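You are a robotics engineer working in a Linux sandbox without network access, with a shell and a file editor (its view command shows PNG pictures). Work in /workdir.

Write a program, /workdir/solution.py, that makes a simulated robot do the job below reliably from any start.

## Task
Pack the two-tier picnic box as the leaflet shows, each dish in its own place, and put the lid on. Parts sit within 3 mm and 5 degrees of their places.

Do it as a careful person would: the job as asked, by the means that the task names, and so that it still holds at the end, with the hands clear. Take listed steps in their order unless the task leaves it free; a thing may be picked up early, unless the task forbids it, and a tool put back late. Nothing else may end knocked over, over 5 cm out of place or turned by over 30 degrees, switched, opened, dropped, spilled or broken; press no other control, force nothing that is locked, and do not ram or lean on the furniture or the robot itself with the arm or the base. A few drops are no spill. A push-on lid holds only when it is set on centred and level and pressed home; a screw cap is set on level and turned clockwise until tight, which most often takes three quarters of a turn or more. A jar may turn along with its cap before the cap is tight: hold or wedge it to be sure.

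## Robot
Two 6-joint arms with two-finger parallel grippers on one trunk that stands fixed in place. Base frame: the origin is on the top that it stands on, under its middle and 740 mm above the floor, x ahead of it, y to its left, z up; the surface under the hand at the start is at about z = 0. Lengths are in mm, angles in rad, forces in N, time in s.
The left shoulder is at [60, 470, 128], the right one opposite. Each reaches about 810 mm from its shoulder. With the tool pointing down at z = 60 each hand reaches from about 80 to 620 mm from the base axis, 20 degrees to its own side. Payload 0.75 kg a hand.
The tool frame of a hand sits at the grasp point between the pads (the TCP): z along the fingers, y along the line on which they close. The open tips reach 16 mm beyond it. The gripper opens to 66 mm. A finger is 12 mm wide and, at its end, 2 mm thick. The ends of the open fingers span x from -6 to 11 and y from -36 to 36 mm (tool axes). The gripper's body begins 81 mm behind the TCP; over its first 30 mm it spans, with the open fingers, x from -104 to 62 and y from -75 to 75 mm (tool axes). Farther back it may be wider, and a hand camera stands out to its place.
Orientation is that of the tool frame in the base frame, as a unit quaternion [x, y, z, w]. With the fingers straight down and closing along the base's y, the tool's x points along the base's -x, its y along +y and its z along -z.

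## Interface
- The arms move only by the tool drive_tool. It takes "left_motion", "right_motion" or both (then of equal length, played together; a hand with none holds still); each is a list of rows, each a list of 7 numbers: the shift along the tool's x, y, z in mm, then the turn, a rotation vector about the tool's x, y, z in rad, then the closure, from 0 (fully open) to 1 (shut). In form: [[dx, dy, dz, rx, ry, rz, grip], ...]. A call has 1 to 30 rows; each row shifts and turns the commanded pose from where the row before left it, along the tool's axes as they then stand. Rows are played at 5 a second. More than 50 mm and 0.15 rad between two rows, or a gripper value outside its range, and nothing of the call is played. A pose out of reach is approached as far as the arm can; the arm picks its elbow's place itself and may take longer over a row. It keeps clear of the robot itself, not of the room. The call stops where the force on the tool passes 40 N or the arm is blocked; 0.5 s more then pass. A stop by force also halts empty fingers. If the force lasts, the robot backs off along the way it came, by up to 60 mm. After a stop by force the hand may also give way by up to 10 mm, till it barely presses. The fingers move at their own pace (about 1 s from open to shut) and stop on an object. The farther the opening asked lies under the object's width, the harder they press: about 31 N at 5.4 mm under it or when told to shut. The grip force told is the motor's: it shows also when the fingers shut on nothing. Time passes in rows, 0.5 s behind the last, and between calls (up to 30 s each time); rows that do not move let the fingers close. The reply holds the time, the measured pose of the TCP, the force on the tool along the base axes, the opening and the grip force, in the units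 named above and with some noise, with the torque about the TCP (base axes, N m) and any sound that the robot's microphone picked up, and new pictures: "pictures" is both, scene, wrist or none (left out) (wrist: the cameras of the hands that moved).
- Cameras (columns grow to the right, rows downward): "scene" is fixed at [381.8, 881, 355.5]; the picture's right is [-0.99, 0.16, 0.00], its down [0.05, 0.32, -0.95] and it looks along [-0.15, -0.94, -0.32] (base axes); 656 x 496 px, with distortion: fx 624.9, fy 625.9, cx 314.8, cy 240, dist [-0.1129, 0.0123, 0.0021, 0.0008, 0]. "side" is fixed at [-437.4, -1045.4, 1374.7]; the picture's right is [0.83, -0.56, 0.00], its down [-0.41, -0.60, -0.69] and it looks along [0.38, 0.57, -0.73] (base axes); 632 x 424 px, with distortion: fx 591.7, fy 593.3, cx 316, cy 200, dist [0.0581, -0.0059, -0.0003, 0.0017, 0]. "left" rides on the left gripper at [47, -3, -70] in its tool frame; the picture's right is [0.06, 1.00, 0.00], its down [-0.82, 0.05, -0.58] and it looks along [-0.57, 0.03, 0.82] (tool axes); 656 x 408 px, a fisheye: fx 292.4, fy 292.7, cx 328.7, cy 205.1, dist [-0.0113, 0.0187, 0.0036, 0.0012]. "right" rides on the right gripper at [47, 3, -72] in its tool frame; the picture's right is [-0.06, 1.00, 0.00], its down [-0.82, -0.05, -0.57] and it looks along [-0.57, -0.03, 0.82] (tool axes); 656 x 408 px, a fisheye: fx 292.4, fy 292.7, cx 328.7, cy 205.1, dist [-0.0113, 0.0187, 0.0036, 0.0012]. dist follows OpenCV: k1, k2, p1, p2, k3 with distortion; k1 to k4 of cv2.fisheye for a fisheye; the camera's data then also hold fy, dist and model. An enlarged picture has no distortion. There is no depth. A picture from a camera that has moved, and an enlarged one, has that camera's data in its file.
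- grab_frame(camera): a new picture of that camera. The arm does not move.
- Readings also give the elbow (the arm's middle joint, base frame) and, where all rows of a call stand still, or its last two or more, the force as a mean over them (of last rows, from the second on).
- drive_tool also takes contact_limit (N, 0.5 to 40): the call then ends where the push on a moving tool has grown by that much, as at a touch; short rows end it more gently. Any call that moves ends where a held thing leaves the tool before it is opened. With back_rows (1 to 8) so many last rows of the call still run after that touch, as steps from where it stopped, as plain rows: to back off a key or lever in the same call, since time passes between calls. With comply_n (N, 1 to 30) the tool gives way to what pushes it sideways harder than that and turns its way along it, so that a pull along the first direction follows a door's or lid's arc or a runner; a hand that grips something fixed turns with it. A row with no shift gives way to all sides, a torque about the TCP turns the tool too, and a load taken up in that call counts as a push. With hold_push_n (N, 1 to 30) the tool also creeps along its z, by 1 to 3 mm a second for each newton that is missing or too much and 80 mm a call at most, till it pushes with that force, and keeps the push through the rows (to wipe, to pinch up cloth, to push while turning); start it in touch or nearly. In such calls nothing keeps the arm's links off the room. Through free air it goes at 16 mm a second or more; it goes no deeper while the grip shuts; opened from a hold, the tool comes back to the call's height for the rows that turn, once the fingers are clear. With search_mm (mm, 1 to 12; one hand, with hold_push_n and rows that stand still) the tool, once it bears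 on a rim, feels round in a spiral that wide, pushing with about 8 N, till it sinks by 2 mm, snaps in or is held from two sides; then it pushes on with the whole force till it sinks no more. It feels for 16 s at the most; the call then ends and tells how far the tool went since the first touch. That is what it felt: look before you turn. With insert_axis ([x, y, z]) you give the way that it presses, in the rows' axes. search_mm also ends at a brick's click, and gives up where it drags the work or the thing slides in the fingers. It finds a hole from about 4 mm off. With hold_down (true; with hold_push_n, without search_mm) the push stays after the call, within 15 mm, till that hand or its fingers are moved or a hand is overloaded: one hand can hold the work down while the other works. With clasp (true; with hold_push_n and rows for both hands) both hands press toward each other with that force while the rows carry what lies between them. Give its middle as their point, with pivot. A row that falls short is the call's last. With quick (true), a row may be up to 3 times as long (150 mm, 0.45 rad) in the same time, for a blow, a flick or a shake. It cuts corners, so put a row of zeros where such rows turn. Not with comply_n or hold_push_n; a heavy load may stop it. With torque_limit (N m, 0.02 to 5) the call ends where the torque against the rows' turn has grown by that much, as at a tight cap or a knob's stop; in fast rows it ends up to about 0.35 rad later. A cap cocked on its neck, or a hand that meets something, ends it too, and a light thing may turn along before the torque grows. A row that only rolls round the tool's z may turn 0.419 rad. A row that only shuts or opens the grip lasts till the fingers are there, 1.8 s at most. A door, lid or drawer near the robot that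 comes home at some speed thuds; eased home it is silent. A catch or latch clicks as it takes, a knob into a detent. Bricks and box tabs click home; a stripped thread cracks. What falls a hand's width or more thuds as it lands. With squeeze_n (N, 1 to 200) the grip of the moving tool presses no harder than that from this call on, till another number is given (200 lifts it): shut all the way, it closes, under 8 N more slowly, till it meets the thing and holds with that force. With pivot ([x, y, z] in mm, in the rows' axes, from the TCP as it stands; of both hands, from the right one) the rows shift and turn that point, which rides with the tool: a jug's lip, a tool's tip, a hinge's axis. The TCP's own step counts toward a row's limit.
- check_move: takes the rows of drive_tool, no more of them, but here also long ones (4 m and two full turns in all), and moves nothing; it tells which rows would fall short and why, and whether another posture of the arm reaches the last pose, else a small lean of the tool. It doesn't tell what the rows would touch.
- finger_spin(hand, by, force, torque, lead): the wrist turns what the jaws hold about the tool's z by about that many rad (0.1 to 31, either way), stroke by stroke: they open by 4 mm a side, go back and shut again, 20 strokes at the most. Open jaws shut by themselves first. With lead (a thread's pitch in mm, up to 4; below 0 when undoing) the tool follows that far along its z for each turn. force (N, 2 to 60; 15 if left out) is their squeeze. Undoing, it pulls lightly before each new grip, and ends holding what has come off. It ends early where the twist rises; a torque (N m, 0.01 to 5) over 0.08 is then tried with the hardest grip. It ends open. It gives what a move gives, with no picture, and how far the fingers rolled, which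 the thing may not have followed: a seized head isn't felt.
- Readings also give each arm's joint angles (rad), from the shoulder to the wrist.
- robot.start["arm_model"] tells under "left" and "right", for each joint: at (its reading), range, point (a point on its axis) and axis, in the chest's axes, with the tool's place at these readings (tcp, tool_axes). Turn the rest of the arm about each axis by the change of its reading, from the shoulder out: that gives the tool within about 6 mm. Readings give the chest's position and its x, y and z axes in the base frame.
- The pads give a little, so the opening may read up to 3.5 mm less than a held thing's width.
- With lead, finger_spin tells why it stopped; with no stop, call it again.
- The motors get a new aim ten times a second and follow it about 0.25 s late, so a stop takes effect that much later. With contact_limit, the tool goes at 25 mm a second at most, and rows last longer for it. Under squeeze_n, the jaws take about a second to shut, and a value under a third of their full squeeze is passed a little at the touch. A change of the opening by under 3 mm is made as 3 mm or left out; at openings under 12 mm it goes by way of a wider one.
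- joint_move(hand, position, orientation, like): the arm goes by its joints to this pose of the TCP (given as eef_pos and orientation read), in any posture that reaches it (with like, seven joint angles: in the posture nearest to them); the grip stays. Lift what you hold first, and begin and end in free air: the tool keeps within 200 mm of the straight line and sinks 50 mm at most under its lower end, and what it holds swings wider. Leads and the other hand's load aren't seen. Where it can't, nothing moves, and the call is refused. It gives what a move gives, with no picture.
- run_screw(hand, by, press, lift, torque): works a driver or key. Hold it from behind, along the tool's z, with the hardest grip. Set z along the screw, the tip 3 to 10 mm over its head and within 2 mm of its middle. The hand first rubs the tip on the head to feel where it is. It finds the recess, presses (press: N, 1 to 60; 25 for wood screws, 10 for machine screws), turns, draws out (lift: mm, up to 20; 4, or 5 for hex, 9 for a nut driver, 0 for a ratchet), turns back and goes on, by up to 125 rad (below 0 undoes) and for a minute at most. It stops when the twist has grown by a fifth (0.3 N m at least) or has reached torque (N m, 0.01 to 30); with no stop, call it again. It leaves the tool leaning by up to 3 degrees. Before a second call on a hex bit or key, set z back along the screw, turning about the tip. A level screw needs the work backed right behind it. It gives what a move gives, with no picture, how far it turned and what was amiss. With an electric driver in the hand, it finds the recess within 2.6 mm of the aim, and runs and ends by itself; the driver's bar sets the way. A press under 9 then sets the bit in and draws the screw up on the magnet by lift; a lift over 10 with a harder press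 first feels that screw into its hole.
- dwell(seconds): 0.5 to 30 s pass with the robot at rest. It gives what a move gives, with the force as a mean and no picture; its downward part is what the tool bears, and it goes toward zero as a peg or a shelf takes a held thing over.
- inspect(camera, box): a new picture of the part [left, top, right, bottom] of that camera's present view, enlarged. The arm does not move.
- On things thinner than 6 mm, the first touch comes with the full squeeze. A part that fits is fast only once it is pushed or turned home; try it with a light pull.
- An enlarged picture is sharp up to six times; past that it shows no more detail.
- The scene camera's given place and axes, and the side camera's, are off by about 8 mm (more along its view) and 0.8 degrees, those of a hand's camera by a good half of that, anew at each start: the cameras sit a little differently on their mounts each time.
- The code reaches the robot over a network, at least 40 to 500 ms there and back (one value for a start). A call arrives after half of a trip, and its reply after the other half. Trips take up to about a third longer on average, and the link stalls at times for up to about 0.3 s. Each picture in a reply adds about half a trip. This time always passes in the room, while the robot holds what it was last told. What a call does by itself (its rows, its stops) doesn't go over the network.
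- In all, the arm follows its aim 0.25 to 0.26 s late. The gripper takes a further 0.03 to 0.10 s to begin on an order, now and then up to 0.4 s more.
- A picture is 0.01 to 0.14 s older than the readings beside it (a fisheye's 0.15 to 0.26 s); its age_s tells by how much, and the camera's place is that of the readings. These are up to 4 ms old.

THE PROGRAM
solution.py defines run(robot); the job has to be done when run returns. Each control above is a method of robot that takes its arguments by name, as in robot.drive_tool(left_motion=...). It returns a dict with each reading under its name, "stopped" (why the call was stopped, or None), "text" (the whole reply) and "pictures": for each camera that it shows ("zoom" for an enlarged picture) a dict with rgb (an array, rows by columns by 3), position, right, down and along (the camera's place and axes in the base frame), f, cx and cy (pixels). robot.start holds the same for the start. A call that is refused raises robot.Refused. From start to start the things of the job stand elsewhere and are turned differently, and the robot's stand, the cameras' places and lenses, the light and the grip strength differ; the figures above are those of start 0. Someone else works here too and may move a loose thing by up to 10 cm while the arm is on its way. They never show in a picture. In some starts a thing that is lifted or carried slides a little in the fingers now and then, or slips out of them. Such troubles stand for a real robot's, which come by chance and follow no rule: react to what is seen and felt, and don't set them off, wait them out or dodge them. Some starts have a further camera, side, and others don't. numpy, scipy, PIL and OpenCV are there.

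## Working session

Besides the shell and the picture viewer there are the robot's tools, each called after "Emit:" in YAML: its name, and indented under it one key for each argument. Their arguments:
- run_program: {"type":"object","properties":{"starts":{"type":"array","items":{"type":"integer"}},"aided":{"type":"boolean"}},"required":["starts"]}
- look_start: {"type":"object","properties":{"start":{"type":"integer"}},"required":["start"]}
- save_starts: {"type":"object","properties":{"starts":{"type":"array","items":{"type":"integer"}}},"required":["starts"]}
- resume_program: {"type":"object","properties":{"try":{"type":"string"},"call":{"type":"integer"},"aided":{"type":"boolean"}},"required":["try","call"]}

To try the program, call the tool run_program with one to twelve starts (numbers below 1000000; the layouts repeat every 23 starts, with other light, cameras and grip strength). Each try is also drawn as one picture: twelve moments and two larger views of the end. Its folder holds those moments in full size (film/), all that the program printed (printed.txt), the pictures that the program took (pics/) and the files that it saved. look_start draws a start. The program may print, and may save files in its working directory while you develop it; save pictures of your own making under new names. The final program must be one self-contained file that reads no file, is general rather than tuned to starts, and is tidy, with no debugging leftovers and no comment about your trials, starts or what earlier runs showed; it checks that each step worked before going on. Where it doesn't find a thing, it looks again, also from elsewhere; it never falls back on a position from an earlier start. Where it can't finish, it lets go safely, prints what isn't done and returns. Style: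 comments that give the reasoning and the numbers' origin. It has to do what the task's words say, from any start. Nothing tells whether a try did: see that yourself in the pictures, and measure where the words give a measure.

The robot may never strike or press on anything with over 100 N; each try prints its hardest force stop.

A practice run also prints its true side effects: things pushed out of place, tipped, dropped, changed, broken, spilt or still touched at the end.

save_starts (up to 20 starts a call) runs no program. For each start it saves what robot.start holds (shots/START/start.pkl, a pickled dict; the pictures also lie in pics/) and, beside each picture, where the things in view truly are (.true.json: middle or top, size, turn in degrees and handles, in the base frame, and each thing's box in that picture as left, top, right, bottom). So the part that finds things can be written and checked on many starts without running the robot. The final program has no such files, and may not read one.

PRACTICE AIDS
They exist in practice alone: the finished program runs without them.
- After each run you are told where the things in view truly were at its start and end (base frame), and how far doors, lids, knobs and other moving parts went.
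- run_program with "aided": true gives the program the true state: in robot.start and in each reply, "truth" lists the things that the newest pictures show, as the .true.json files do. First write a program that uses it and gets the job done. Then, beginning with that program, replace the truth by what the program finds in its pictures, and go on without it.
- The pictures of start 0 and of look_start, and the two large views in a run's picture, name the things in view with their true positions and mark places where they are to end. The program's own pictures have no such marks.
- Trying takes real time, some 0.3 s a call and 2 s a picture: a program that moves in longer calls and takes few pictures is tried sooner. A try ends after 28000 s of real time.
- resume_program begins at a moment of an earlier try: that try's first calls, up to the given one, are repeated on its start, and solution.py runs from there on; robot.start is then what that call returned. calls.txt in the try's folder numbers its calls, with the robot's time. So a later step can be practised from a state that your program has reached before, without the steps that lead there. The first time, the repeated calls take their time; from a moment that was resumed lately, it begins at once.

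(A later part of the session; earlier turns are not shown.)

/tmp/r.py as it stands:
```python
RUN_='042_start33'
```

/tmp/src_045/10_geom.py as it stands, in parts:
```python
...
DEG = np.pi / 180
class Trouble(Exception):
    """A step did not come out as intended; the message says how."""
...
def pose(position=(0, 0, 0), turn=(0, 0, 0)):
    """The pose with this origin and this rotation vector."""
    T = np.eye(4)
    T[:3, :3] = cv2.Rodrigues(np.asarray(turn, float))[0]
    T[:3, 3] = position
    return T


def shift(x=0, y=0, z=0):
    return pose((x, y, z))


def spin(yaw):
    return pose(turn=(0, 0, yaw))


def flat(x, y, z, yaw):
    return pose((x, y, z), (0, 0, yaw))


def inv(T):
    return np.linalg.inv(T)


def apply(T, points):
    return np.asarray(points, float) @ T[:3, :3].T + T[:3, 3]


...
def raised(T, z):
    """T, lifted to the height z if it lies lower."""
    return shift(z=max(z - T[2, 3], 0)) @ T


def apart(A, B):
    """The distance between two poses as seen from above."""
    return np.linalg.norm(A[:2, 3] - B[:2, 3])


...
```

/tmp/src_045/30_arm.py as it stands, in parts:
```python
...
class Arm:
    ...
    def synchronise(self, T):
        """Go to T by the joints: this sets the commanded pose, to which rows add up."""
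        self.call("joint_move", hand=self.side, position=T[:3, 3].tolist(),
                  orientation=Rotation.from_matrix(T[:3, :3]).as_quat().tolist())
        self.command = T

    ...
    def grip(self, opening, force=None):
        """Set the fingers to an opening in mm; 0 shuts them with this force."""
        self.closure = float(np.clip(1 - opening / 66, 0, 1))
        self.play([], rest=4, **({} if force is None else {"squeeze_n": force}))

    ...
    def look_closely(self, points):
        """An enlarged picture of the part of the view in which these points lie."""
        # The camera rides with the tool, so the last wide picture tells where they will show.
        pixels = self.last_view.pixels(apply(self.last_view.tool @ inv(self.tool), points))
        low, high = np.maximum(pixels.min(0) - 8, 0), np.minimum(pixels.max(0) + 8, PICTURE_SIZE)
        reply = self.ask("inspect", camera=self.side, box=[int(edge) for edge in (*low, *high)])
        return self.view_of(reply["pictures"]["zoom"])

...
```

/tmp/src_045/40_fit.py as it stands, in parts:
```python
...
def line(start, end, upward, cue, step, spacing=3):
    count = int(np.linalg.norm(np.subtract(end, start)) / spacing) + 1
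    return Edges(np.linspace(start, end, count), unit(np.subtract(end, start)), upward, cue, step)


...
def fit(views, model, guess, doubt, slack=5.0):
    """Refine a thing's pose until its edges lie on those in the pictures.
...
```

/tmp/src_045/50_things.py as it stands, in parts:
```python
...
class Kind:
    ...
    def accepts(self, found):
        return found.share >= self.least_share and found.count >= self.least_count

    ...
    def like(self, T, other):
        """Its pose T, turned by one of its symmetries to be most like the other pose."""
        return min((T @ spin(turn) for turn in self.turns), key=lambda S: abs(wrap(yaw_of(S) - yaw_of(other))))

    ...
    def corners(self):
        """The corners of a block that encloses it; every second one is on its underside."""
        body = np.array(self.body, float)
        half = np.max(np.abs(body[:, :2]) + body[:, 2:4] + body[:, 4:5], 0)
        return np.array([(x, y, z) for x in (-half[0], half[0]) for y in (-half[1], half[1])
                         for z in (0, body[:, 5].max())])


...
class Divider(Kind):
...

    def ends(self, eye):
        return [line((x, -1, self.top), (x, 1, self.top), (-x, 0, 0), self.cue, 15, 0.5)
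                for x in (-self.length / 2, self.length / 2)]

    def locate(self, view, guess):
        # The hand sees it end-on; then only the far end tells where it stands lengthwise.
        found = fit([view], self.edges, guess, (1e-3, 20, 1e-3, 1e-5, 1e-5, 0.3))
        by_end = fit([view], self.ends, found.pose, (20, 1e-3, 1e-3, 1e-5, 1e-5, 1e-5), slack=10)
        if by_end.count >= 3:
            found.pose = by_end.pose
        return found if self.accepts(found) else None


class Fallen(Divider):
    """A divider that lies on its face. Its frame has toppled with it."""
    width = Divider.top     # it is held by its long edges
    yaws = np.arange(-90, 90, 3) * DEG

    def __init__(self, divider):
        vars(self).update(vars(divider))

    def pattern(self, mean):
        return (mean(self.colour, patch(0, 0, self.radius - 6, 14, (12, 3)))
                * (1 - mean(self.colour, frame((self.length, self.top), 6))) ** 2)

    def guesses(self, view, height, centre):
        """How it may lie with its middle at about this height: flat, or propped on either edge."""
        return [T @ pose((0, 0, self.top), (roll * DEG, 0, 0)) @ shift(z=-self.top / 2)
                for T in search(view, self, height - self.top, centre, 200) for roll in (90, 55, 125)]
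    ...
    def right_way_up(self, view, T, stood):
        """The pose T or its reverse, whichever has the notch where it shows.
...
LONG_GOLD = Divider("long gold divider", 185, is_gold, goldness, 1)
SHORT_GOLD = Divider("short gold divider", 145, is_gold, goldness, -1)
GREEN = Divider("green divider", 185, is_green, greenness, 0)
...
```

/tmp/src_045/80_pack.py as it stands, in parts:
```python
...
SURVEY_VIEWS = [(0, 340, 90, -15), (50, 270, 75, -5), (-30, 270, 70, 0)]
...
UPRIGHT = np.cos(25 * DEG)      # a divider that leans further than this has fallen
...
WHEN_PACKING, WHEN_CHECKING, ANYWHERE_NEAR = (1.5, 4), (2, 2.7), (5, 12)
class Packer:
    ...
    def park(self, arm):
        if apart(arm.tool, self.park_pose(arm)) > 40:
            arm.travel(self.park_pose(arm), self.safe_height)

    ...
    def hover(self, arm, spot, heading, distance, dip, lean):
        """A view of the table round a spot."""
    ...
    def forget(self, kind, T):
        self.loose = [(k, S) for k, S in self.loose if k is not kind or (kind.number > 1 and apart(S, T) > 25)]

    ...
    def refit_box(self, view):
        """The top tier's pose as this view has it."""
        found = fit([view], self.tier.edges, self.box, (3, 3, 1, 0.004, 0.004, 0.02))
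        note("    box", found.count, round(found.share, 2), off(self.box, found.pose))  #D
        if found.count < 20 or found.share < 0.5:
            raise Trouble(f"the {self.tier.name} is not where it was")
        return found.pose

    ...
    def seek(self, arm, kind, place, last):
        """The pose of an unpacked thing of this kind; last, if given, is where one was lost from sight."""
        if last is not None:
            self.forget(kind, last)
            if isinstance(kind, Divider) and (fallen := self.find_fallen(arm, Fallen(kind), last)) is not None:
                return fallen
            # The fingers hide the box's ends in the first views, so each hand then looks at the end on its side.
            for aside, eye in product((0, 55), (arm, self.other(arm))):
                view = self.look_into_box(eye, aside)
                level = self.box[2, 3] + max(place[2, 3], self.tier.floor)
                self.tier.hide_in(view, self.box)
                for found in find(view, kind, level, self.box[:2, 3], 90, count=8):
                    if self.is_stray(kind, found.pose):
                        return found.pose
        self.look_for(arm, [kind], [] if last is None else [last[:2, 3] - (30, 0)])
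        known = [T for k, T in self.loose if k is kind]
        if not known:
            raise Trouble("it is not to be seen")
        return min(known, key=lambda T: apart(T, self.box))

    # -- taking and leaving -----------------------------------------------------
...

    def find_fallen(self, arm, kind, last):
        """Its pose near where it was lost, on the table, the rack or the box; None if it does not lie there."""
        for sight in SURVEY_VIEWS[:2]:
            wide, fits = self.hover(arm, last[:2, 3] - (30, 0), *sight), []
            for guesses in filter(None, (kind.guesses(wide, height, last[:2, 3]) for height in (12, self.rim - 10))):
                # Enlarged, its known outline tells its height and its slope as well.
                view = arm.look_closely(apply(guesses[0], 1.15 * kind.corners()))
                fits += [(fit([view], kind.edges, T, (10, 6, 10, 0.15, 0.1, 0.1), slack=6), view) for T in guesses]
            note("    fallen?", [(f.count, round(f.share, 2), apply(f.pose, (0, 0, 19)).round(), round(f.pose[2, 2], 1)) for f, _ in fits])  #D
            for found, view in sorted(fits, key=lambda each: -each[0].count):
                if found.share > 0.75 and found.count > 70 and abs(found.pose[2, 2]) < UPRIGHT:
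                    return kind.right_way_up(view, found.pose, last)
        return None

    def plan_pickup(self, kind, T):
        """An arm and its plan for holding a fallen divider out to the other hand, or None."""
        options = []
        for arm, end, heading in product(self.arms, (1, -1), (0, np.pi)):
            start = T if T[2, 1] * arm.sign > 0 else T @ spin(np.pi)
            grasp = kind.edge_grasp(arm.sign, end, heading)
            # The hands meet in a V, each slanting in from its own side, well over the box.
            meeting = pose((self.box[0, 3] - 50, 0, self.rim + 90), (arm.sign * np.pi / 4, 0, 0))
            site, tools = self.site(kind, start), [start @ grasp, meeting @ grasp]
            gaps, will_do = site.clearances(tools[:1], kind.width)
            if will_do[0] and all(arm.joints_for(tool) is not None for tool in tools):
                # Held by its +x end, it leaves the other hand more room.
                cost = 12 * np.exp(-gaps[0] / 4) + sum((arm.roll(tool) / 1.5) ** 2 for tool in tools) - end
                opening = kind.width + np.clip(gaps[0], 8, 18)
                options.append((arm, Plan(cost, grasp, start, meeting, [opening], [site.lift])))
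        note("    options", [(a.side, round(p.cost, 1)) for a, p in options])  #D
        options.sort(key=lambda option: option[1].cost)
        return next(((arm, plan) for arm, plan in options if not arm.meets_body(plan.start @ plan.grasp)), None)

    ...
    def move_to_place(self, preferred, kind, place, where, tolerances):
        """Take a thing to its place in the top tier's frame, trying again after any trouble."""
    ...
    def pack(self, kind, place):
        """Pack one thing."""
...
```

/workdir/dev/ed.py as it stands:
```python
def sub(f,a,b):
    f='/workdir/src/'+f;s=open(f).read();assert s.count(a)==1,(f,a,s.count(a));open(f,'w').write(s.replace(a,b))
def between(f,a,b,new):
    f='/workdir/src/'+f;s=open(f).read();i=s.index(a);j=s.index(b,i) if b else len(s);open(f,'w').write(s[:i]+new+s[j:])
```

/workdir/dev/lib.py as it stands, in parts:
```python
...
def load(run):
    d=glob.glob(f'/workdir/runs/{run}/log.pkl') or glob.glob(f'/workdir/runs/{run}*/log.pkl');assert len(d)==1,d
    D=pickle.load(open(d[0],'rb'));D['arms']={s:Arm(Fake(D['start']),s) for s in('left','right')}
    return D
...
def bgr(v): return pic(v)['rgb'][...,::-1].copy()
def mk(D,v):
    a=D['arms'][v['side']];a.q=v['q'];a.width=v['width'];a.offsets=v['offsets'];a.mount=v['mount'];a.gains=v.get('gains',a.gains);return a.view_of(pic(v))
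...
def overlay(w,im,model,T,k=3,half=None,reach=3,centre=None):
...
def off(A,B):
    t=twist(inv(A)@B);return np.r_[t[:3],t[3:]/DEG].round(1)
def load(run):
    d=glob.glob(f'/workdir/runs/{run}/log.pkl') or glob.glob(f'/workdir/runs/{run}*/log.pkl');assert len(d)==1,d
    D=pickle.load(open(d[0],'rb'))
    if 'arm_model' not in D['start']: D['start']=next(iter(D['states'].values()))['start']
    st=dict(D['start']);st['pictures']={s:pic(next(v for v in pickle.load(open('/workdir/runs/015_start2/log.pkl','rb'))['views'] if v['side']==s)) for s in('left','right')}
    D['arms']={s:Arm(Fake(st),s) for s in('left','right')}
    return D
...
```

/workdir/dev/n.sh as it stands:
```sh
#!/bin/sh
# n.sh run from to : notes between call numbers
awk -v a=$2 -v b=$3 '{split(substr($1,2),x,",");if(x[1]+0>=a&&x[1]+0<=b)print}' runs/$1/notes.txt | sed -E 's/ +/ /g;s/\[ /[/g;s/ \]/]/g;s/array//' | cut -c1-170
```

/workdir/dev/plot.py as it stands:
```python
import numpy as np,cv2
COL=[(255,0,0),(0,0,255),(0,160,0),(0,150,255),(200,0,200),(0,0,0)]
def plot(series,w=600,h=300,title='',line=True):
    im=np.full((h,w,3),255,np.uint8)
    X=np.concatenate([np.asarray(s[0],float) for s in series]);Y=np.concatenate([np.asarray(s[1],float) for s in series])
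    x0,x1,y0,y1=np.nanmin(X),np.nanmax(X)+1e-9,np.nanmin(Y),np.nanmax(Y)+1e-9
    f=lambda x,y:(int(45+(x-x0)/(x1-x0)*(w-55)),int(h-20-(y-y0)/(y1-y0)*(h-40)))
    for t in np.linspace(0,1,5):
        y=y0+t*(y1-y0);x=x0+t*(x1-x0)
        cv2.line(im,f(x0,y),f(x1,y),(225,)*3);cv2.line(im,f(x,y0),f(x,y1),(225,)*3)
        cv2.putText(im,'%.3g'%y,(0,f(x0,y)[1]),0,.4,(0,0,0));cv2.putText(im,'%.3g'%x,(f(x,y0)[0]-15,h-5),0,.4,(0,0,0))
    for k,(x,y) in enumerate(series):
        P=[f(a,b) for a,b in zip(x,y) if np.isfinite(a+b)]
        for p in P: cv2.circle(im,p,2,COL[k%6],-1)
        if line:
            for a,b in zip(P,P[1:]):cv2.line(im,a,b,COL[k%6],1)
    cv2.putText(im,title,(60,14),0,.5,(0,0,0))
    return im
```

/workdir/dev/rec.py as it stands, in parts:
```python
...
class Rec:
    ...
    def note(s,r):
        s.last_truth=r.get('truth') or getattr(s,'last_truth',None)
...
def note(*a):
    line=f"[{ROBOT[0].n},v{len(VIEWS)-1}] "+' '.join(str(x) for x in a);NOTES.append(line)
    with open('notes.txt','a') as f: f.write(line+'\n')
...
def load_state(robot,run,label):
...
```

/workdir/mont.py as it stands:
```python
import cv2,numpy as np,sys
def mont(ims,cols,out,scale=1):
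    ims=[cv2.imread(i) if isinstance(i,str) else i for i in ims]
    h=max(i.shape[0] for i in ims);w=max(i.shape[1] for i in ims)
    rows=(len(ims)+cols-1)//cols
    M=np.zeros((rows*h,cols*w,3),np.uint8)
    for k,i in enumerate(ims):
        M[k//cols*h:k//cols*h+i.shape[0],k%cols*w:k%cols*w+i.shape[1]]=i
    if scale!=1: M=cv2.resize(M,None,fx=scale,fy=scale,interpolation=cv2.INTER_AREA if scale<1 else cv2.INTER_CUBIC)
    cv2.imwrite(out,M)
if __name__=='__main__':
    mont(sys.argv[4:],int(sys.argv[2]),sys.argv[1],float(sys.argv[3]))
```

```bash
cd /workdir && dev/n.sh 045_start68 54 130 | cut -c1-330 | head -8; python3 - <<'E'
exec(open('dev/lib.py').read())
D=load('045_start66');V=D['views'];ims=[]
for i in (28,40,52,136):
    v=V[i];w=mk(D,v);t=[t for t in v['truth'] if 'short' in t['name']][0];print(t['centre'],t['yaw'],t['tilt'])
    G=v['box']@inv(flat(339,0,0,-np.pi/2))@flat(*t['centre'][:2],6,87*DEG)
    f=fit([w],SHORT_GOLD.edges,G,(1e-3,20,1e-3,1e-5,1e-5,.3));print(i,f.count,round(f.share,2),off(G,f.pose))
    ims.append(overlay(w,bgr(v),SHORT_GOLD.edges,f.pose,2,(120,170)))
D=load('045_start68');V=D['views']
ims2=[cv2.resize(bgr(V[i]),(640,400)) for i in (23,24,25)]
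cv2.imwrite('v/a.png',np.vstack([np.hstack(ims),np.hstack(ims2)]))
E
```

```text
[54,v22] width 2.9 33.0
[55,v22] TROUBLE the right arm was stopped: stopped in row 7 (right hand): the held thing left the tool; the commanded pose is now the measured one
[63,v25] fallen? [(95, 0.73, ([156., -22., 19.]), -0.0), (94, 0.72, array([156., -23., 19.]), 0.1), (99, 0.73, array([156., -23., 19.]), -0.0), (93, 0.72, array([156., -2
[67,v28] fallen? [(78, 0.57, ([156., -23., 16.]), -0.0), (86, 0.66, array([150., -29., 10.]), 0.1), (77, 0.57, array([156., -23., 17.]), -0.1), (93, 0.68, array([151., -1
[69,v29] box from above 127 1.0 [0.4 0.1 -0. 0. 0. -0.]
[72,v30] box from above 133 1.0 [-0.3 -0.3 -0. -0. -0. 0.]
[75,v31] box from above 124 1.0 [0.4 0.2 0. 0. 0. 0.1]
[78,v32] box from above 131 1.0 [-0.5 -0.1 -0. -0. -0. -0.1]
[203.0, 8.0, 25.0] -93.0 0
28 90 0.78 [ 0.   0.2  0.  -0.   0.   0. ]
[203.0, 7.0, 25.0] -93.0 0
40 78 0.67 [-0.  -0.4  0.  -0.  -0.  -0.5]
[203.0, 7.0, 25.0] -93.0 0
52 84 0.72 [ 0.  -0.3  0.  -0.   0.  -0.4]
[203.0, 7.0, 25.0] -93.0 0
136 76 0.66 [ 0.  -0.2  0.  -0.  -0.  -0.3]
```

View /workdir/v/a.png

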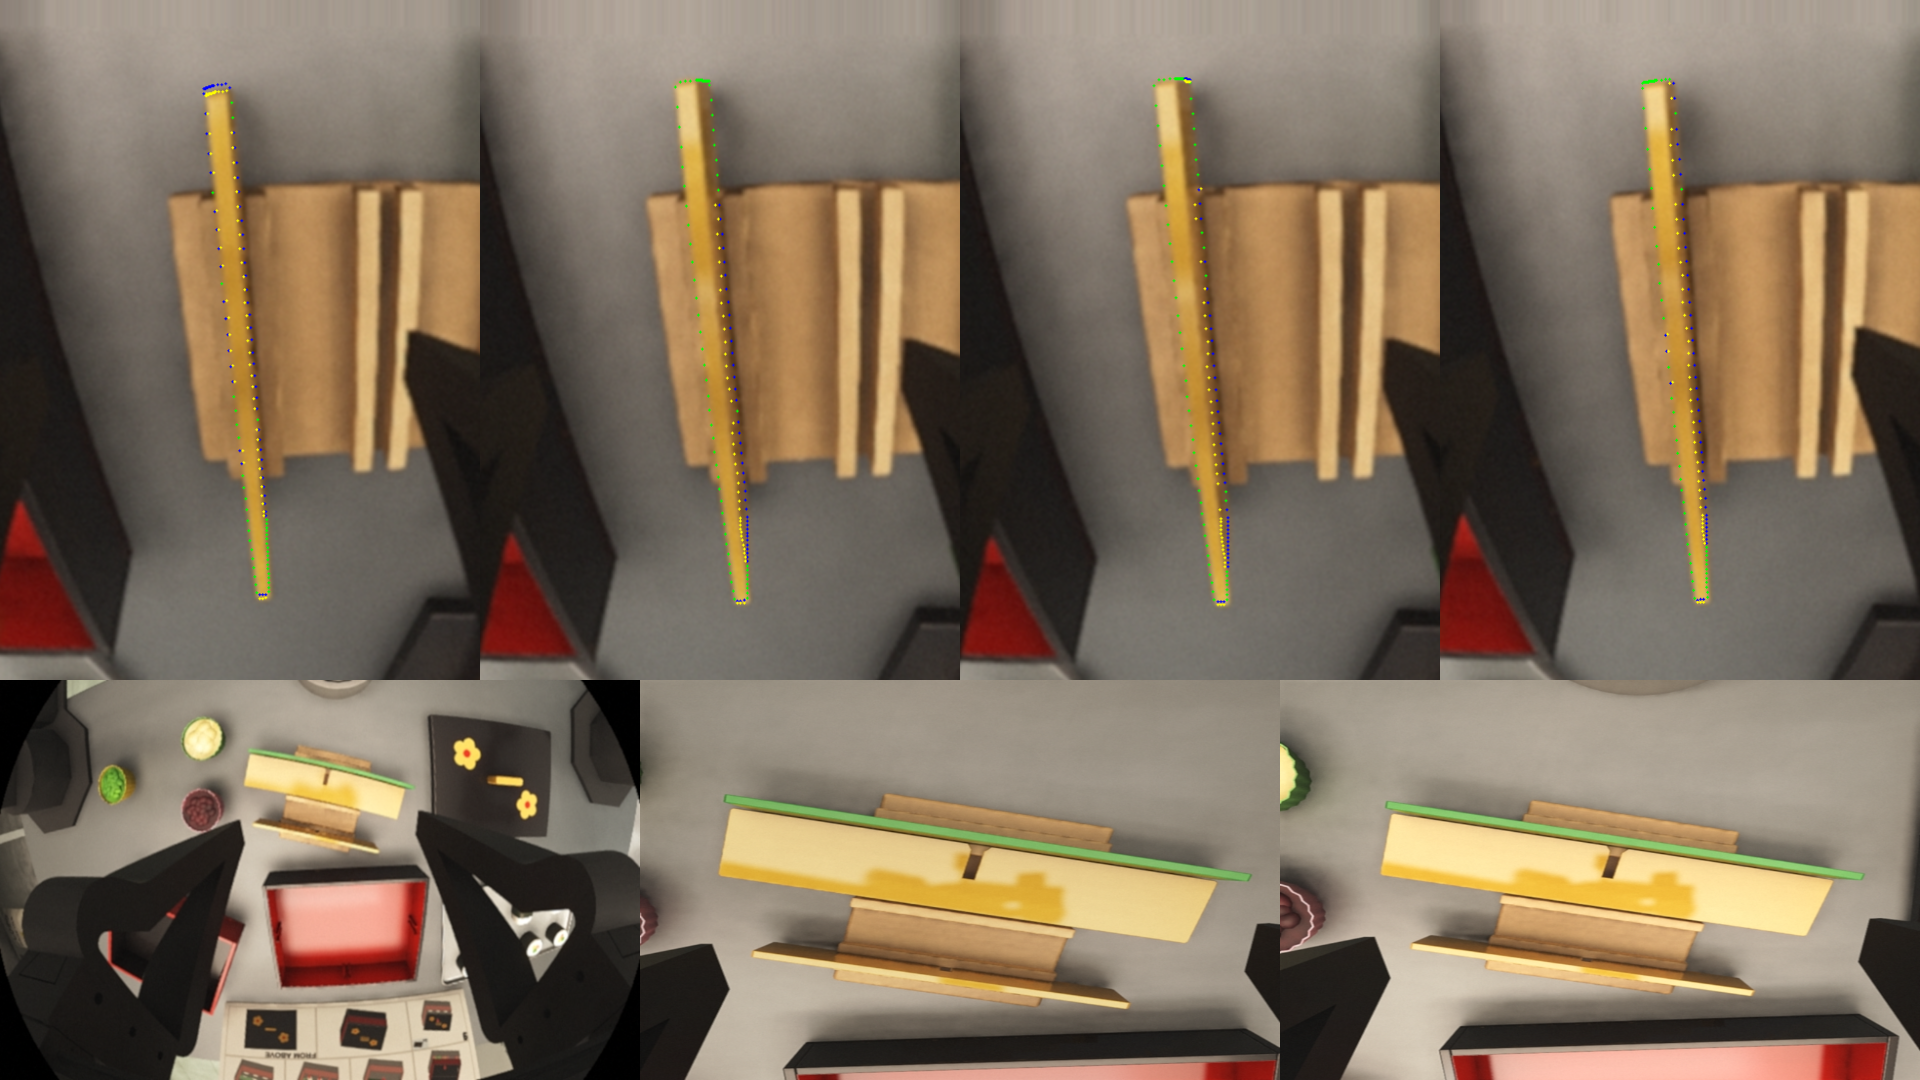

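```bash
cd /workdir && cat > dev/t82.py <<'E'
exec(open('dev/lib.py').read())
from multiprocessing import Pool
import re
KS={k.name:k for k in(LONG_GOLD,SHORT_GOLD,GREEN)}
def top(kind): return lambda eye:[line((-kind.radius+1,s*2,38),(kind.radius-1,s*2,38),(0,-s,0),kind.cue,8,4) for s in(-1,1)]
def one(r):
    try: D=load(r)
    except Exception: return []
    V=D['views'];out=[];N=open(f'/workdir/runs/{r}/notes.txt').read().split('\n')
    for l,m in zip(N,N[1:]):
        g=re.match(r'\[\d+,v\d+\]\s+plan (.* divider) [LR].* (-?\d+) (-?\d+)$',l)
        if not g: continue
        kind=KS[g[1]];i=int(re.match(r'\[\d+,v(\d+)',m)[1]);v=V[i];w=mk(D,v)
        t=[t for t in v['truth'] or [] if t['name']==kind.name]
        if not t or t[0]['centre'][0]>280 or t[0]['tilt']>20: continue
        t=t[0];fb=D['states']['ready']['packer']['first_box']
        G=kind.like(fb@inv(flat(340,0,0,-np.pi/2))@flat(*t['centre'][:2],6,t['yaw']*DEG),spin(int(g[2])*DEG))
        res=[]
        for dy in (0,40,-40,20,-20):
            H=G@shift(y=dy)
            others=[u for u in v['truth'] if 'divider' in u['name'] and u is not t and np.hypot(*(np.array(u['centre'][:2])-apply(inv(fb@inv(flat(340,0,0,-np.pi/2))),H[:3,3])[:2]))<12]
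            if dy and others: res.append((0,0,0,0));continue
            a,b=(fit([w],mod,H,(1e-3,20,1e-3,1e-5,1e-5,.3)) for mod in(kind.edges,top(kind)))
            res.append((a.share,b.share,off(H,a.pose)[1],off(H,b.pose)[1]))
        out.append((r,i,kind.name,np.array(res)))
    return out
RUNS=[d.split('/')[-1] for p in sys.argv[1].split(',') for d in sorted(glob.glob(f'/workdir/runs/{p}*'))]
R=sum(Pool(6).map(one,RUNS),[])
for n in KS:
    A=np.array([r[3] for r in R if r[2]==n]);print(n,len(A))
    print(' outline',np.sort(A[:,0,0])[:14]);print(' top    ',np.sort(A[:,0,1])[:14]);print(' best   ',np.sort(A[:,0,:2].max(1))[:14])
    print(' false outline',np.sort(A[:,1:,0].ravel())[-6:],'top',np.sort(A[:,1:,1].ravel())[-6:]);print(' dy sd',A[:,0,2:].std(0),abs(A[:,0,2:]).max(0))
E
python3 dev/t82.py 036,045
```

```text
long gold divider 24
 outline [0.64 0.7  0.87 0.91 0.94 0.94 0.95 0.95 0.95 0.95 0.95 0.95 0.95 0.95]
 top     [0.93 0.94 0.96 0.97 0.97 0.98 0.98 0.98 0.98 0.98 0.98 0.98 0.98 0.98]
 best    [0.93 0.94 0.96 0.97 0.97 0.98 0.98 0.98 0.98 0.98 0.98 0.98 0.98 0.98]
 false outline [0. 0. 0. 0. 0. 0.] top [0.17 0.17 0.19 0.19 0.2  0.22]
 dy sd [0.68 0.6 ] [1.5 1.5]
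short gold divider 32
 outline [0.67 0.67 0.68 0.7  0.7  0.71 0.71 0.72 0.73 0.76 0.77 0.78 0.8  0.81]
 top     [0.97 0.97 0.97 0.97 0.99 0.99 0.99 0.99 0.99 0.99 1.   1.   1.   1.  ]
 best    [0.97 0.97 0.97 0.97 0.99 0.99 0.99 0.99 0.99 0.99 1.   1.   1.   1.  ]
 false outline [0.14 0.18 0.18 0.19 0.2  0.21] top [0.28 0.29 0.29 0.3  0.31 0.33]
 dy sd [0.67 0.52] [1.5 1.4]
green divider 25
 outline [0.68 0.72 0.89 0.9  0.93 0.93 0.95 0.95 0.97 0.97 0.97 0.97 0.97 0.97]
 top     [0.97 0.98 0.98 0.99 1.   1.   1.   1.   1.   1.   1.   1.   1.   1.  ]
 best    [0.97 0.98 0.98 0.99 1.   1.   1.   1.   1.   1.   1.   1.   1.   1.  ]
 false outline [0.21 0.21 0.23 0.23 0.25 0.29] top [0.23 0.23 0.24 0.27 0.3  0.31]
 dy sd [1.34 1.16] [3.9 3.5]
```

```bash
cd /workdir && python3 - <<'E'
import sys;sys.path.insert(0,'dev')
from ed import *
sub('50_things.py','''    def ends(self, eye):''','''    def top_edges(self, eye):
        return [line((1 - self.radius, y, self.top), (self.radius - 1, y, self.top), (0, -y, 0), self.cue, 8, 4)
                for y in (-self.thickness / 2, self.thickness / 2)]

    def ends(self, eye):''')
sub('50_things.py','''        # The hand sees it end-on; then only the far end tells where it stands lengthwise.
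        found = fit([view], self.edges, guess, (1e-3, 20, 1e-3, 1e-5, 1e-5, 0.3))
''','''        # The hand sees it end-on. A side that lies in shade has no outline then, but the top shows the better.
        found = max((fit([view], model, guess, (1e-3, 20, 1e-3, 1e-5, 1e-5, 0.3))
                     for model in (self.edges, self.top_edges)), key=lambda found: found.share)
        # Only the far end tells where it stands lengthwise.
''')
sub('80_pack.py','''        if last is not None:
            self.forget(kind, last)
            if isinstance(kind, Divider) and (fallen := self.find_fallen(arm, Fallen(kind), last)) is not None:
                return fallen
''','''        fallen = None
        if last is not None:
            self.forget(kind, last)
            fallen = self.find_fallen(arm, Fallen(kind), last) if isinstance(kind, Divider) else None
            if fallen is not None and fallen.share > Fallen.sure_share:
                return fallen.pose
''')
sub('80_pack.py','''        if not known:
            raise Trouble("it is not to be seen")
        return min(known, key=lambda T: apart(T, self.box))
''','''        if known:
            return min(known, key=lambda T: apart(T, self.box))
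        if fallen is None:
            raise Trouble("it is not to be seen")
        return fallen.pose      # a poor fit will do, since the divider stands nowhere
''')
between('80_pack.py','''    def find_fallen(self''','''    def plan_pickup''','''    def find_fallen(self, arm, kind, last):
        """Its best fit near where it was lost, on the table, the rack or the box; None if it does not lie there."""
        fits = []
        for sight in SURVEY_VIEWS[:2]:
            if any(found.share > kind.sure_share for found in fits):
                break
            wide = self.hover(arm, last[:2, 3] - (30, 0), *sight)
            for guesses in filter(None, (kind.guesses(wide, height, last[:2, 3]) for height in (12, self.rim - 10))):
                # Enlarged, its known outline tells its height and its slope as well.
                view = arm.look_closely(apply(guesses[0], 1.15 * kind.corners()))
                for T in guesses:
                    found = fit([view], kind.edges, T, (10, 6, 10, 0.15, 0.1, 0.1), slack=6)
                    note("    fallen?", found.count, round(found.share, 2), apply(found.pose, (0, 0, 19)).round(), round(found.pose[2, 2], 1))  #D
                    if kind.accepts(found) and abs(found.pose[2, 2]) < UPRIGHT:
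                        found.pose = kind.right_way_up(view, found.pose, last)
                        fits.append(found)
        return max(fits, key=lambda found: found.count, default=None)

''')
sub('50_things.py','''    yaws = np.arange(-90, 90, 3) * DEG

    def __init__(self, divider):''','''    yaws = np.arange(-90, 90, 3) * DEG
    # The rack's rails and a divider that stands match up to half of its outline.
    least_count, least_share, sure_share = 40, 0.5, 0.68

    def __init__(self, divider):''')
E
sed -n '/def find_fallen/,/def plan_pickup/p' src/80_pack.py | tail -5
cat > dev/margins.py <<'E'
import sys,glob,re,collections,numpy as np
S=collections.defaultdict(list)
for p in sys.argv[1].split(','):
  for d in sorted(glob.glob(f'/workdir/runs/{p}*')):
    kind='?';nb=0
    for l in open(d+'/notes.txt'):
        b=l.split('] ',1)[-1].strip()
        m=re.match(r'plan (.*?) [LR] ',b)
        if m: kind=m[1]
        m=re.match(r'(sight|watch|seen|box from above|box|offered|tilt) (\d+) ([\d.]+)',b)
        if m: S[m[1],('red' if kind in('rice barrel','sushi roll','lid','green divider') else 'black') if m[1][:3]=='box' else kind].append((int(m[2]),float(m[3])))
for k in sorted(S):
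    a=np.array(S[k]);print(k,len(a),'count',np.sort(a[:,0])[:5].astype(int),'share',np.sort(a[:,1])[:6])
E
python3 dev/margins.py 045; for d in runs/036* runs/045*; do grep -h TROUBLE $d/notes.txt | grep -v 'held thing' | sed "s|.*TROUBLE|$(basename $d)|" | uniq -c; done
```

```text
                        found.pose = kind.right_way_up(view, found.pose, last)
                        fits.append(found)
        return max(fits, key=lambda found: found.count, default=None)

    def plan_pickup(self, kind, T):
('box', 'black') 249 count [20 23 23 28 29] share [0.72 0.73 0.73 0.73 0.74 0.74]
('box', 'red') 452 count [40 49 55 56 56] share [0.75 0.75 0.76 0.76 0.77 0.77]
('box from above', 'black') 56 count [120 121 122 122 122] share [0.97 0.98 0.99 0.99 0.99 0.99]
('box from above', 'red') 17 count [256 264 266 267 269] share [0.94 0.95 0.99 0.99 1.   1.  ]
('seen', 'green divider') 11 count [154 156 172 180 182] share [0.75 0.75 0.77 0.8  0.81 0.81]
('seen', 'lid') 11 count [293 294 295 295 297] share [0.99 0.99 1.   1.   1.   1.  ]
('seen', 'long gold divider') 11 count [159 161 170 173 180] share [0.75 0.76 0.77 0.77 0.8  0.8 ]
('seen', 'red tier') 11 count [331 338 338 341 341] share [0.91 0.94 0.95 0.97 0.97 0.97]
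('seen', 'short gold divider') 11 count [108 111 118 118 125] share [0.5  0.52 0.55 0.55 0.56 0.58]
('sight', 'black bean cup') 42 count [41 41 41 42 42] share [0.85 0.85 0.85 0.88 0.88 0.9 ]
('sight', 'carrot salad cup') 35 count [41 42 46 46 47] share [0.85 0.88 0.96 0.96 0.98 0.98]
('sight', 'green bean cup') 40 count [45 45 46 46 46] share [0.94 0.94 0.96 0.96 0.96 0.98]
('sight', 'green divider') 11 count [72 79 84 86 96] share [0.67 0.72 0.89 0.92 0.95 0.95]
('sight', 'lid') 12 count [112 121 144 147 148] share [0.85 0.98 0.99 0.99 0.99 0.99]
('sight', 'long gold divider') 12 count [67 75 82 82 83] share [0.61 0.68 0.93 0.94 0.94 0.94]
('sight', 'potato salad cup') 46 count [34 36 37 37 37] share [0.71 0.75 0.77 0.77 0.77 0.77]
('sight', 'red tier') 11 count [114 116 118 124 127] share [0.97 0.98 0.99 0.99 1.   1.  ]
('sight', 'rice barrel') 193 count [32 33 33 33 35] share [0.59 0.61 0.61 0.61 0.65 0.65]
('sight', 'short gold divider') 12 count [71 71 72 78 81] share [0.61 0.7  0.76 0.78 0.78 0.92]
('sight', 'sushi roll') 185 count [40 40 41 42 42] share [0.83 0.83 0.85 0.88 0.88 0.9 ]
('tilt', 'rice barrel') 44 count [61 63 67 68 68] share [0.85 0.85 0.91 0.92 0.92 0.92]
('watch', 'green divider') 33 count [92 94 95 98 99] share [0.92 0.92 0.92 0.93 0.93 0.93]
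('watch', 'lid') 35 count [177 187 189 208 211] share [0.72 0.74 0.75 0.83 0.84 0.85]
('watch', 'long gold divider') 33 count [90 92 93 95 95] share [0.9  0.9  0.91 0.91 0.91 0.91]
('watch', 'red tier') 36 count [237 253 256 257 257] share [0.83 0.84 0.86 0.87 0.87 0.88]
('watch', 'short gold divider') 33 count [48 49 50 50 51] share [0.79 0.8  0.81 0.81 0.82 0.82]
      8 036_start32 it is not to be seen
      1 036_start35 it is not where it was
      1 036_start36 it is not where it was
      1 036_start44 it is not where it was
      1 036_start60 it is not where it was
      1 036_start61 it is not where it was
      1 036_start62 it is not where it was
      8 045_start66 it is not where it was
      9 045_start68 it is not to be seen
      1 045_start72 it is not where it was
```

```bash
cd /workdir && for d in runs/036* runs/045*; do grep -E -B2 '\] +box ([1-3][0-9]|[0-9]) ' $d/notes.txt | grep -E 'box|plan' | grep -E 'box ([1-3][0-9]|[0-9]) |plan' | sed "s|^|$(basename $d) |" | tr -s ' ' | cut -c1-120; done | head -40
```

```text
036_start32 [136,v40] box 35 1.0 [ 0. 0. 0.8 -0. 0. 0. ]
036_start33 [144,v41] box 34 1.0 [ 0.7 -0. -0.4 -0. -0. 0.1]
036_start35 [132,v39] box 26 1.0 [ 0.2 0. 0.4 -0. 0. -0. ]
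036_start36 [138,v39] box 29 1.0 [ 0.6 -0. -0.3 -0. -0. 0.2]
036_start44 [134,v42] box 38 1.0 [-0.4 -1. -0.3 -0. -0. -0.1]
036_start44 [162,v46] box 26 1.0 [0.5 0. 0.4 0. 0. 0.1]
036_start44 [185,v49] box 25 1.0 [-0.5 0. -0. -0. 0. -0. ]
036_start47 [156,v43] box 29 1.0 [ 0.4 -0. -0.3 -0. -0. 0.2]
036_start51 [140,v42] box 32 1.0 [-0.4 -0.2 -0. 0. 0.1 -0.1]
036_start51 [158,v45] box 29 1.0 [ 0.2 -0. -0.4 0. -0. 0.1]
036_start60 [158,v49] box 24 1.0 [ 0.2 0. -0. 0. -0. -0.1]
036_start60 [176,v52] box 24 1.0 [ 0.2 0.2 0.1 0. -0. -0.2]
036_start61 [137,v41] box 33 1.0 [ 0.3 0. 0.9 0. 0. -0.1]
036_start62 [141,v42] box 34 1.0 [-0.4 0.1 0.1 0.1 0.1 -0.1]
036_start62 [159,v45] box 34 1.0 [-0.1 0. 0. -0. 0. 0.1]
036_start64 [140,v41] box 30 1.0 [ 0.7 0. 0.1 -0. 0. 0.3]
045_start65 [142,v39] box 36 1.0 [-0.3 0.2 0.1 0. 0. -0. ]
045_start65 [165,v42] box 34 1.0 [-0.1 0. 0.2 0. 0. 0.1]
045_start66 [372,v147] box 34 1.0 [-1.8 1.4 0.6 0.1 0.1 -0.1]
045_start66 [390,v150] box 32 1.0 [-0.6 -0.3 0. -0. -0. -0.2]
045_start66 [411,v153] box 35 0.97 [ 0.7 -0. -0.1 0. -0. 0.1]
045_start67 [186,v51] box 23 1.0 [0.3 0. 0.1 0. 0. 0.1]
045_start69 [139,v40] box 35 1.0 [ 0.5 -0. -0.1 -0. -0. 0.1]
045_start70 [133,v40] box 31 1.0 [ 0.4 0. 0. -0. 0. 0. ]
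045_start71 [155,v45] box 30 1.0 [-0.5 -0.4 -0. 0. 0. -0. ]
045_start71 [172,v48] box 29 1.0 [ 0.7 -0. -0.6 -0. -0. 0.1]
045_start72 [162,v43] box 34 1.0 [ 0.5 0. 0.1 -0. 0. 0.1]
045_start73 [146,v39] box 28 0.97 [ 0.7 0. 0. -0. 0. 0. ]
045_start74 [138,v39] box 39 1.0 [ 0.2 0. 0.1 -0. 0. 0.1]
045_start75 [116,v36] box 39 1.0 [-0.3 -1.7 -0.1 -0. 0. -0.2]
045_start75 [137,v39] box 20 1.0 [ 0.1 -0. -0.9 -0. -0. -0. ]
045_start76 [138,v39] box 23 1.0 [ 0.5 -0. -0.2 -0. -0. 0.1]
```

```bash
cd /workdir && python3 - <<'E'
import sys;sys.path.insert(0,'dev')
from ed import *
sub('80_pack.py','''        if found.count < 20 or found.share < 0.5:
''','''        if found.count < 8 or found.share < 0.5:    # a held cup can hide most of the rim
''')
E
cat > dev/e37.py <<'E'
def body(robot):
    P=load_state(robot,RUN_,'ready');kind=LONG_GOLD
    a=P.right;a.closure=0;a.held=None;a.synchronise(raised(a.read,170));a.grip(66)
    P.left.synchronise(P.left.read)
    last=next(T for k,T in P.loose if k is kind)
    place=flat(0,0,5,0)
    T=P.seek(a,kind,place,last)
    P.move_to_place(a,kind,place,T,WHEN_PACKING);P.to_pack.remove(kind);P.packed.append((kind,place))
    P.pack(SHORT_GOLD,flat(0,0,5,np.pi/2))
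    for a in P.arms: P.park(a)
E
echo "RUN_='045_start68'" > /tmp/r.py; ./build.sh dev/rec.py /tmp/r.py dev/e37.py; sed -n 53,58p runs/045_start68/calls.txt | cut -c1-150
```

```text
2085 solution.py
53 97.4 s drive_tool
54 99.1 s drive_tool
55 101.8 s drive_tool
56 103.1 s drive_tool
57 104.9 s drive_tool
58 106.1 s drive_tool
```

Emit:
resume_program:
  try: "045_start68"
  call: 55
  aided: true

```text
start 68: the program ran to its end; ended at 311 s after 121 calls; force stops 0; side effects: none; picture: runs/046_start68/film.png
truly, at the start (base frame, mm): red tier middle [360.0, -263.0, 29.0], turned -118.0 degrees; black lid middle [145.0, 210.0, 21.0], turned -89.0 degrees; long gold divider middle [173.0, -22.0, 25.0], turned -106.0 degrees; short gold divider middle [212.0, -32.0, 25.0], turned -106.0 degrees; green divider middle [135.0, -11.0, 25.0], turned -106.0 degrees; black bean cup middle [172.0, -170.0, 17.0], turned 87.0 degrees; green bean cup middle [117.0, -303.0, 17.0], turned 109.0 degrees; potato salad cup middle [86.0, -160.0, 17.0], turned 65.0 degrees; carrot salad cup middle [327.0, -465.0, 17.0], turned 115.0 degrees; rice barrel middle [344.0, 207.0, 19.0], turned -77.0 degrees; rice barrel middle [332.0, 282.0, 19.0], turned -84.0 degrees; rice barrel middle [321.0, 356.0, 19.0], turned -79.0 degrees; sushi roll middle [425.0, 199.0, 18.0], turned 99.0 degrees; sushi roll middle [416.0, 262.0, 18.0], turned 169.0 degrees; sushi roll middle [406.0, 325.0, 18.0], turned -121.0 degrees; sushi roll middle [396.0, 389.0, 18.0], turned -51.0 degrees
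truly, at the end (base frame, mm): red tier middle [360.0, -263.0, 29.0], turned -118.0 degrees; black lid middle [145.0, 210.0, 21.0], turned -89.0 degrees; long gold divider middle [339.0, 0.0, 24.0], turned 90.0 degrees; short gold divider middle [338.0, 0.0, 24.0], turned 180.0 degrees; green divider middle [133.0, -10.0, 25.0], turned -106.0 degrees; black bean cup middle [172.0, -170.0, 17.0], turned 87.0 degrees; green bean cup middle [117.0, -303.0, 17.0], turned 109.0 degrees; potato salad cup middle [86.0, -160.0, 17.0], turned 65.0 degrees; carrot salad cup middle [327.0, -465.0, 17.0], turned 115.0 degrees; rice barrel middle [344.0, 207.0, 19.0], turned -77.0 degrees; rice barrel middle [332.0, 282.0, 19.0], turned -84.0 degrees; rice barrel middle [321.0, 356.0, 19.0], turned -79.0 degrees; sushi roll middle [425.0, 199.0, 18.0], turned 99.0 degrees; sushi roll middle [416.0, 262.0, 18.0], turned 169.0 degrees; sushi roll middle [406.0, 325.0, 18.0], turned -121.0 degrees; sushi roll middle [396.0, 389.0, 18.0], turned -51.0 degrees
long gold divider: it lay where neither hand could take it
long gold divider: it lay where neither hand could take it
long gold divider: it is not where it was
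```

```bash
cd /workdir && dev/n.sh 046_start68 0 999 | cut -c1-130 | grep -v ' box \|down\|press' | head -80
```

```text
[55,v3] fallen? 41 0.47 [183. 69. 14.] 0.0
[55,v3] fallen? 35 0.42 [182. 69. 17.] 0.3
[55,v3] fallen? 37 0.45 [183. 68. 23.] -0.3
[56,v4] fallen? 73 0.58 [153. -24. 47.] 0.0
[56,v4] notch [9.9, 161.4]
[56,v4] fallen? 93 0.72 [156. -22. 19.] 0.0
[56,v4] notch [3.1, 215.4]
[56,v4] fallen? 90 0.66 [156. -19. 22.] -0.1
[56,v4] notch [2.1, 40.4]
[56,v4] options []
[56,v4] options [('right', 7.0)]
[57,v4] drag right [162. -3. 21.] [-13. -43. 0.] [0.3, 0.2]
[64,v4] dragged [-0.2 1. 3.]
[66,v4] TROUBLE it lay where neither hand could take it
[69,v6] fallen? 115 0.88 [154. -32. 19.] -0.0
[69,v6] notch [15.2, 190.9]
[69,v6] fallen? 115 0.88 [154. -32. 19.] 0.0
[69,v6] notch [14.7, 191.7]
[69,v6] fallen? 121 0.89 [154. -32. 19.] -0.0
[69,v6] notch [15.2, 190.9]
[70,v7] fallen? 115 0.85 [154. -32. 19.] -0.0
[70,v7] notch [16.7, 190.2]
[70,v7] fallen? 110 0.85 [154. -32. 19.] 0.0
[70,v7] notch [16.3, 190.9]
[70,v7] fallen? 115 0.85 [154. -32. 19.] -0.1
[70,v7] notch [16.7, 190.4]
[70,v7] options []
[70,v7] options [('right', 47.1)]
[71,v7] drag right [159. -13. 22.] [-13. -43. -1.] [0.2, 0.1]
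[79,v7] dragged [0.6 1.9 4.2]
[81,v7] TROUBLE it lay where neither hand could take it
[84,v9] fallen? 106 0.82 [145. -57. 26.] 0.0
[84,v9] notch [6.4, 58.7]
[84,v9] fallen? 104 0.8 [145. -57. 25.] 0.0
[84,v9] notch [6.9, 46.8]
[84,v9] fallen? 99 0.73 [147. -54. 19.] -0.1
[84,v9] notch [11.8, 222.3]
[85,v10] fallen? 100 0.74 [142. -61. 42.] 0.0
[85,v10] notch [10.7, 73.6]
[85,v10] fallen? 94 0.72 [144. -58. 27.] 0.0
[85,v10] notch [6.3, 63.0]
[85,v10] fallen? 83 0.61 [142. -63. 52.] -0.3
[85,v10] notch [27.1, 1.1]
[85,v10] options [('right', 10.0)]
[92,v11] TROUBLE it is not where it was
[95,v13] fallen? 97 0.75 [146. -54. 18.] 0.0
[95,v13] notch [5.7, 188.8]
[95,v13] fallen? 97 0.75 [146. -54. 18.] 0.0
[95,v13] notch [5.6, 188.5]
[95,v13] fallen? 103 0.76 [146. -54. 19.] -0.0
[95,v13] notch [5.5, 189.3]
[96,v14] fallen? 91 0.7 [146. -54. 19.] -0.0
[96,v14] notch [4.4, 197.7]
[96,v14] fallen? 91 0.7 [146. -54. 19.] 0.0
[96,v14] notch [4.4, 197.1]
[96,v14] fallen? 72 0.55 [149. -48. 34.] -0.5
[96,v14] notch [6.1, 135.1]
[96,v14] options [('right', 6.2)]
[100,v15] sight 133 0.98 err[19.2 -4.8 18. 0.] tilt 90
[104,v15] at grasp [1. 0.3]
[105,v15] width 36.7 33.1
[109,v16] offered 83 0.98 [-1.7 -1.7 -0. 0. 0. -0.3]
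[134,v22] seen 118 0.57 [-0. -0.3 0.8 0.1 0.2 0.1] err[-0.6 -0.1 1.8 0.2]
[134,v22] result [-0. -0.3 0.8 0.1 0.2 0.1]
[136,v22] plan short gold divider R 1.5 (-24, 0, 15, ([10.4, 32.5])) 74 0
[138,v23] sight 78 1.0 err[0. -0.5 0.2 0.3]
[141,v23] at grasp [1.3 0.4]
[142,v23] width 2.9 32.8
[166,v29] seen 115 0.53 [0. 0.7 -0.1 0.5 0.7 0.2] err[1.3 0.7 0.6 0.3]
[166,v29] result [0. 0.7 -0.1 0.5 0.7 0.2]
[166,v29] STATE short gold divider 0 166
```

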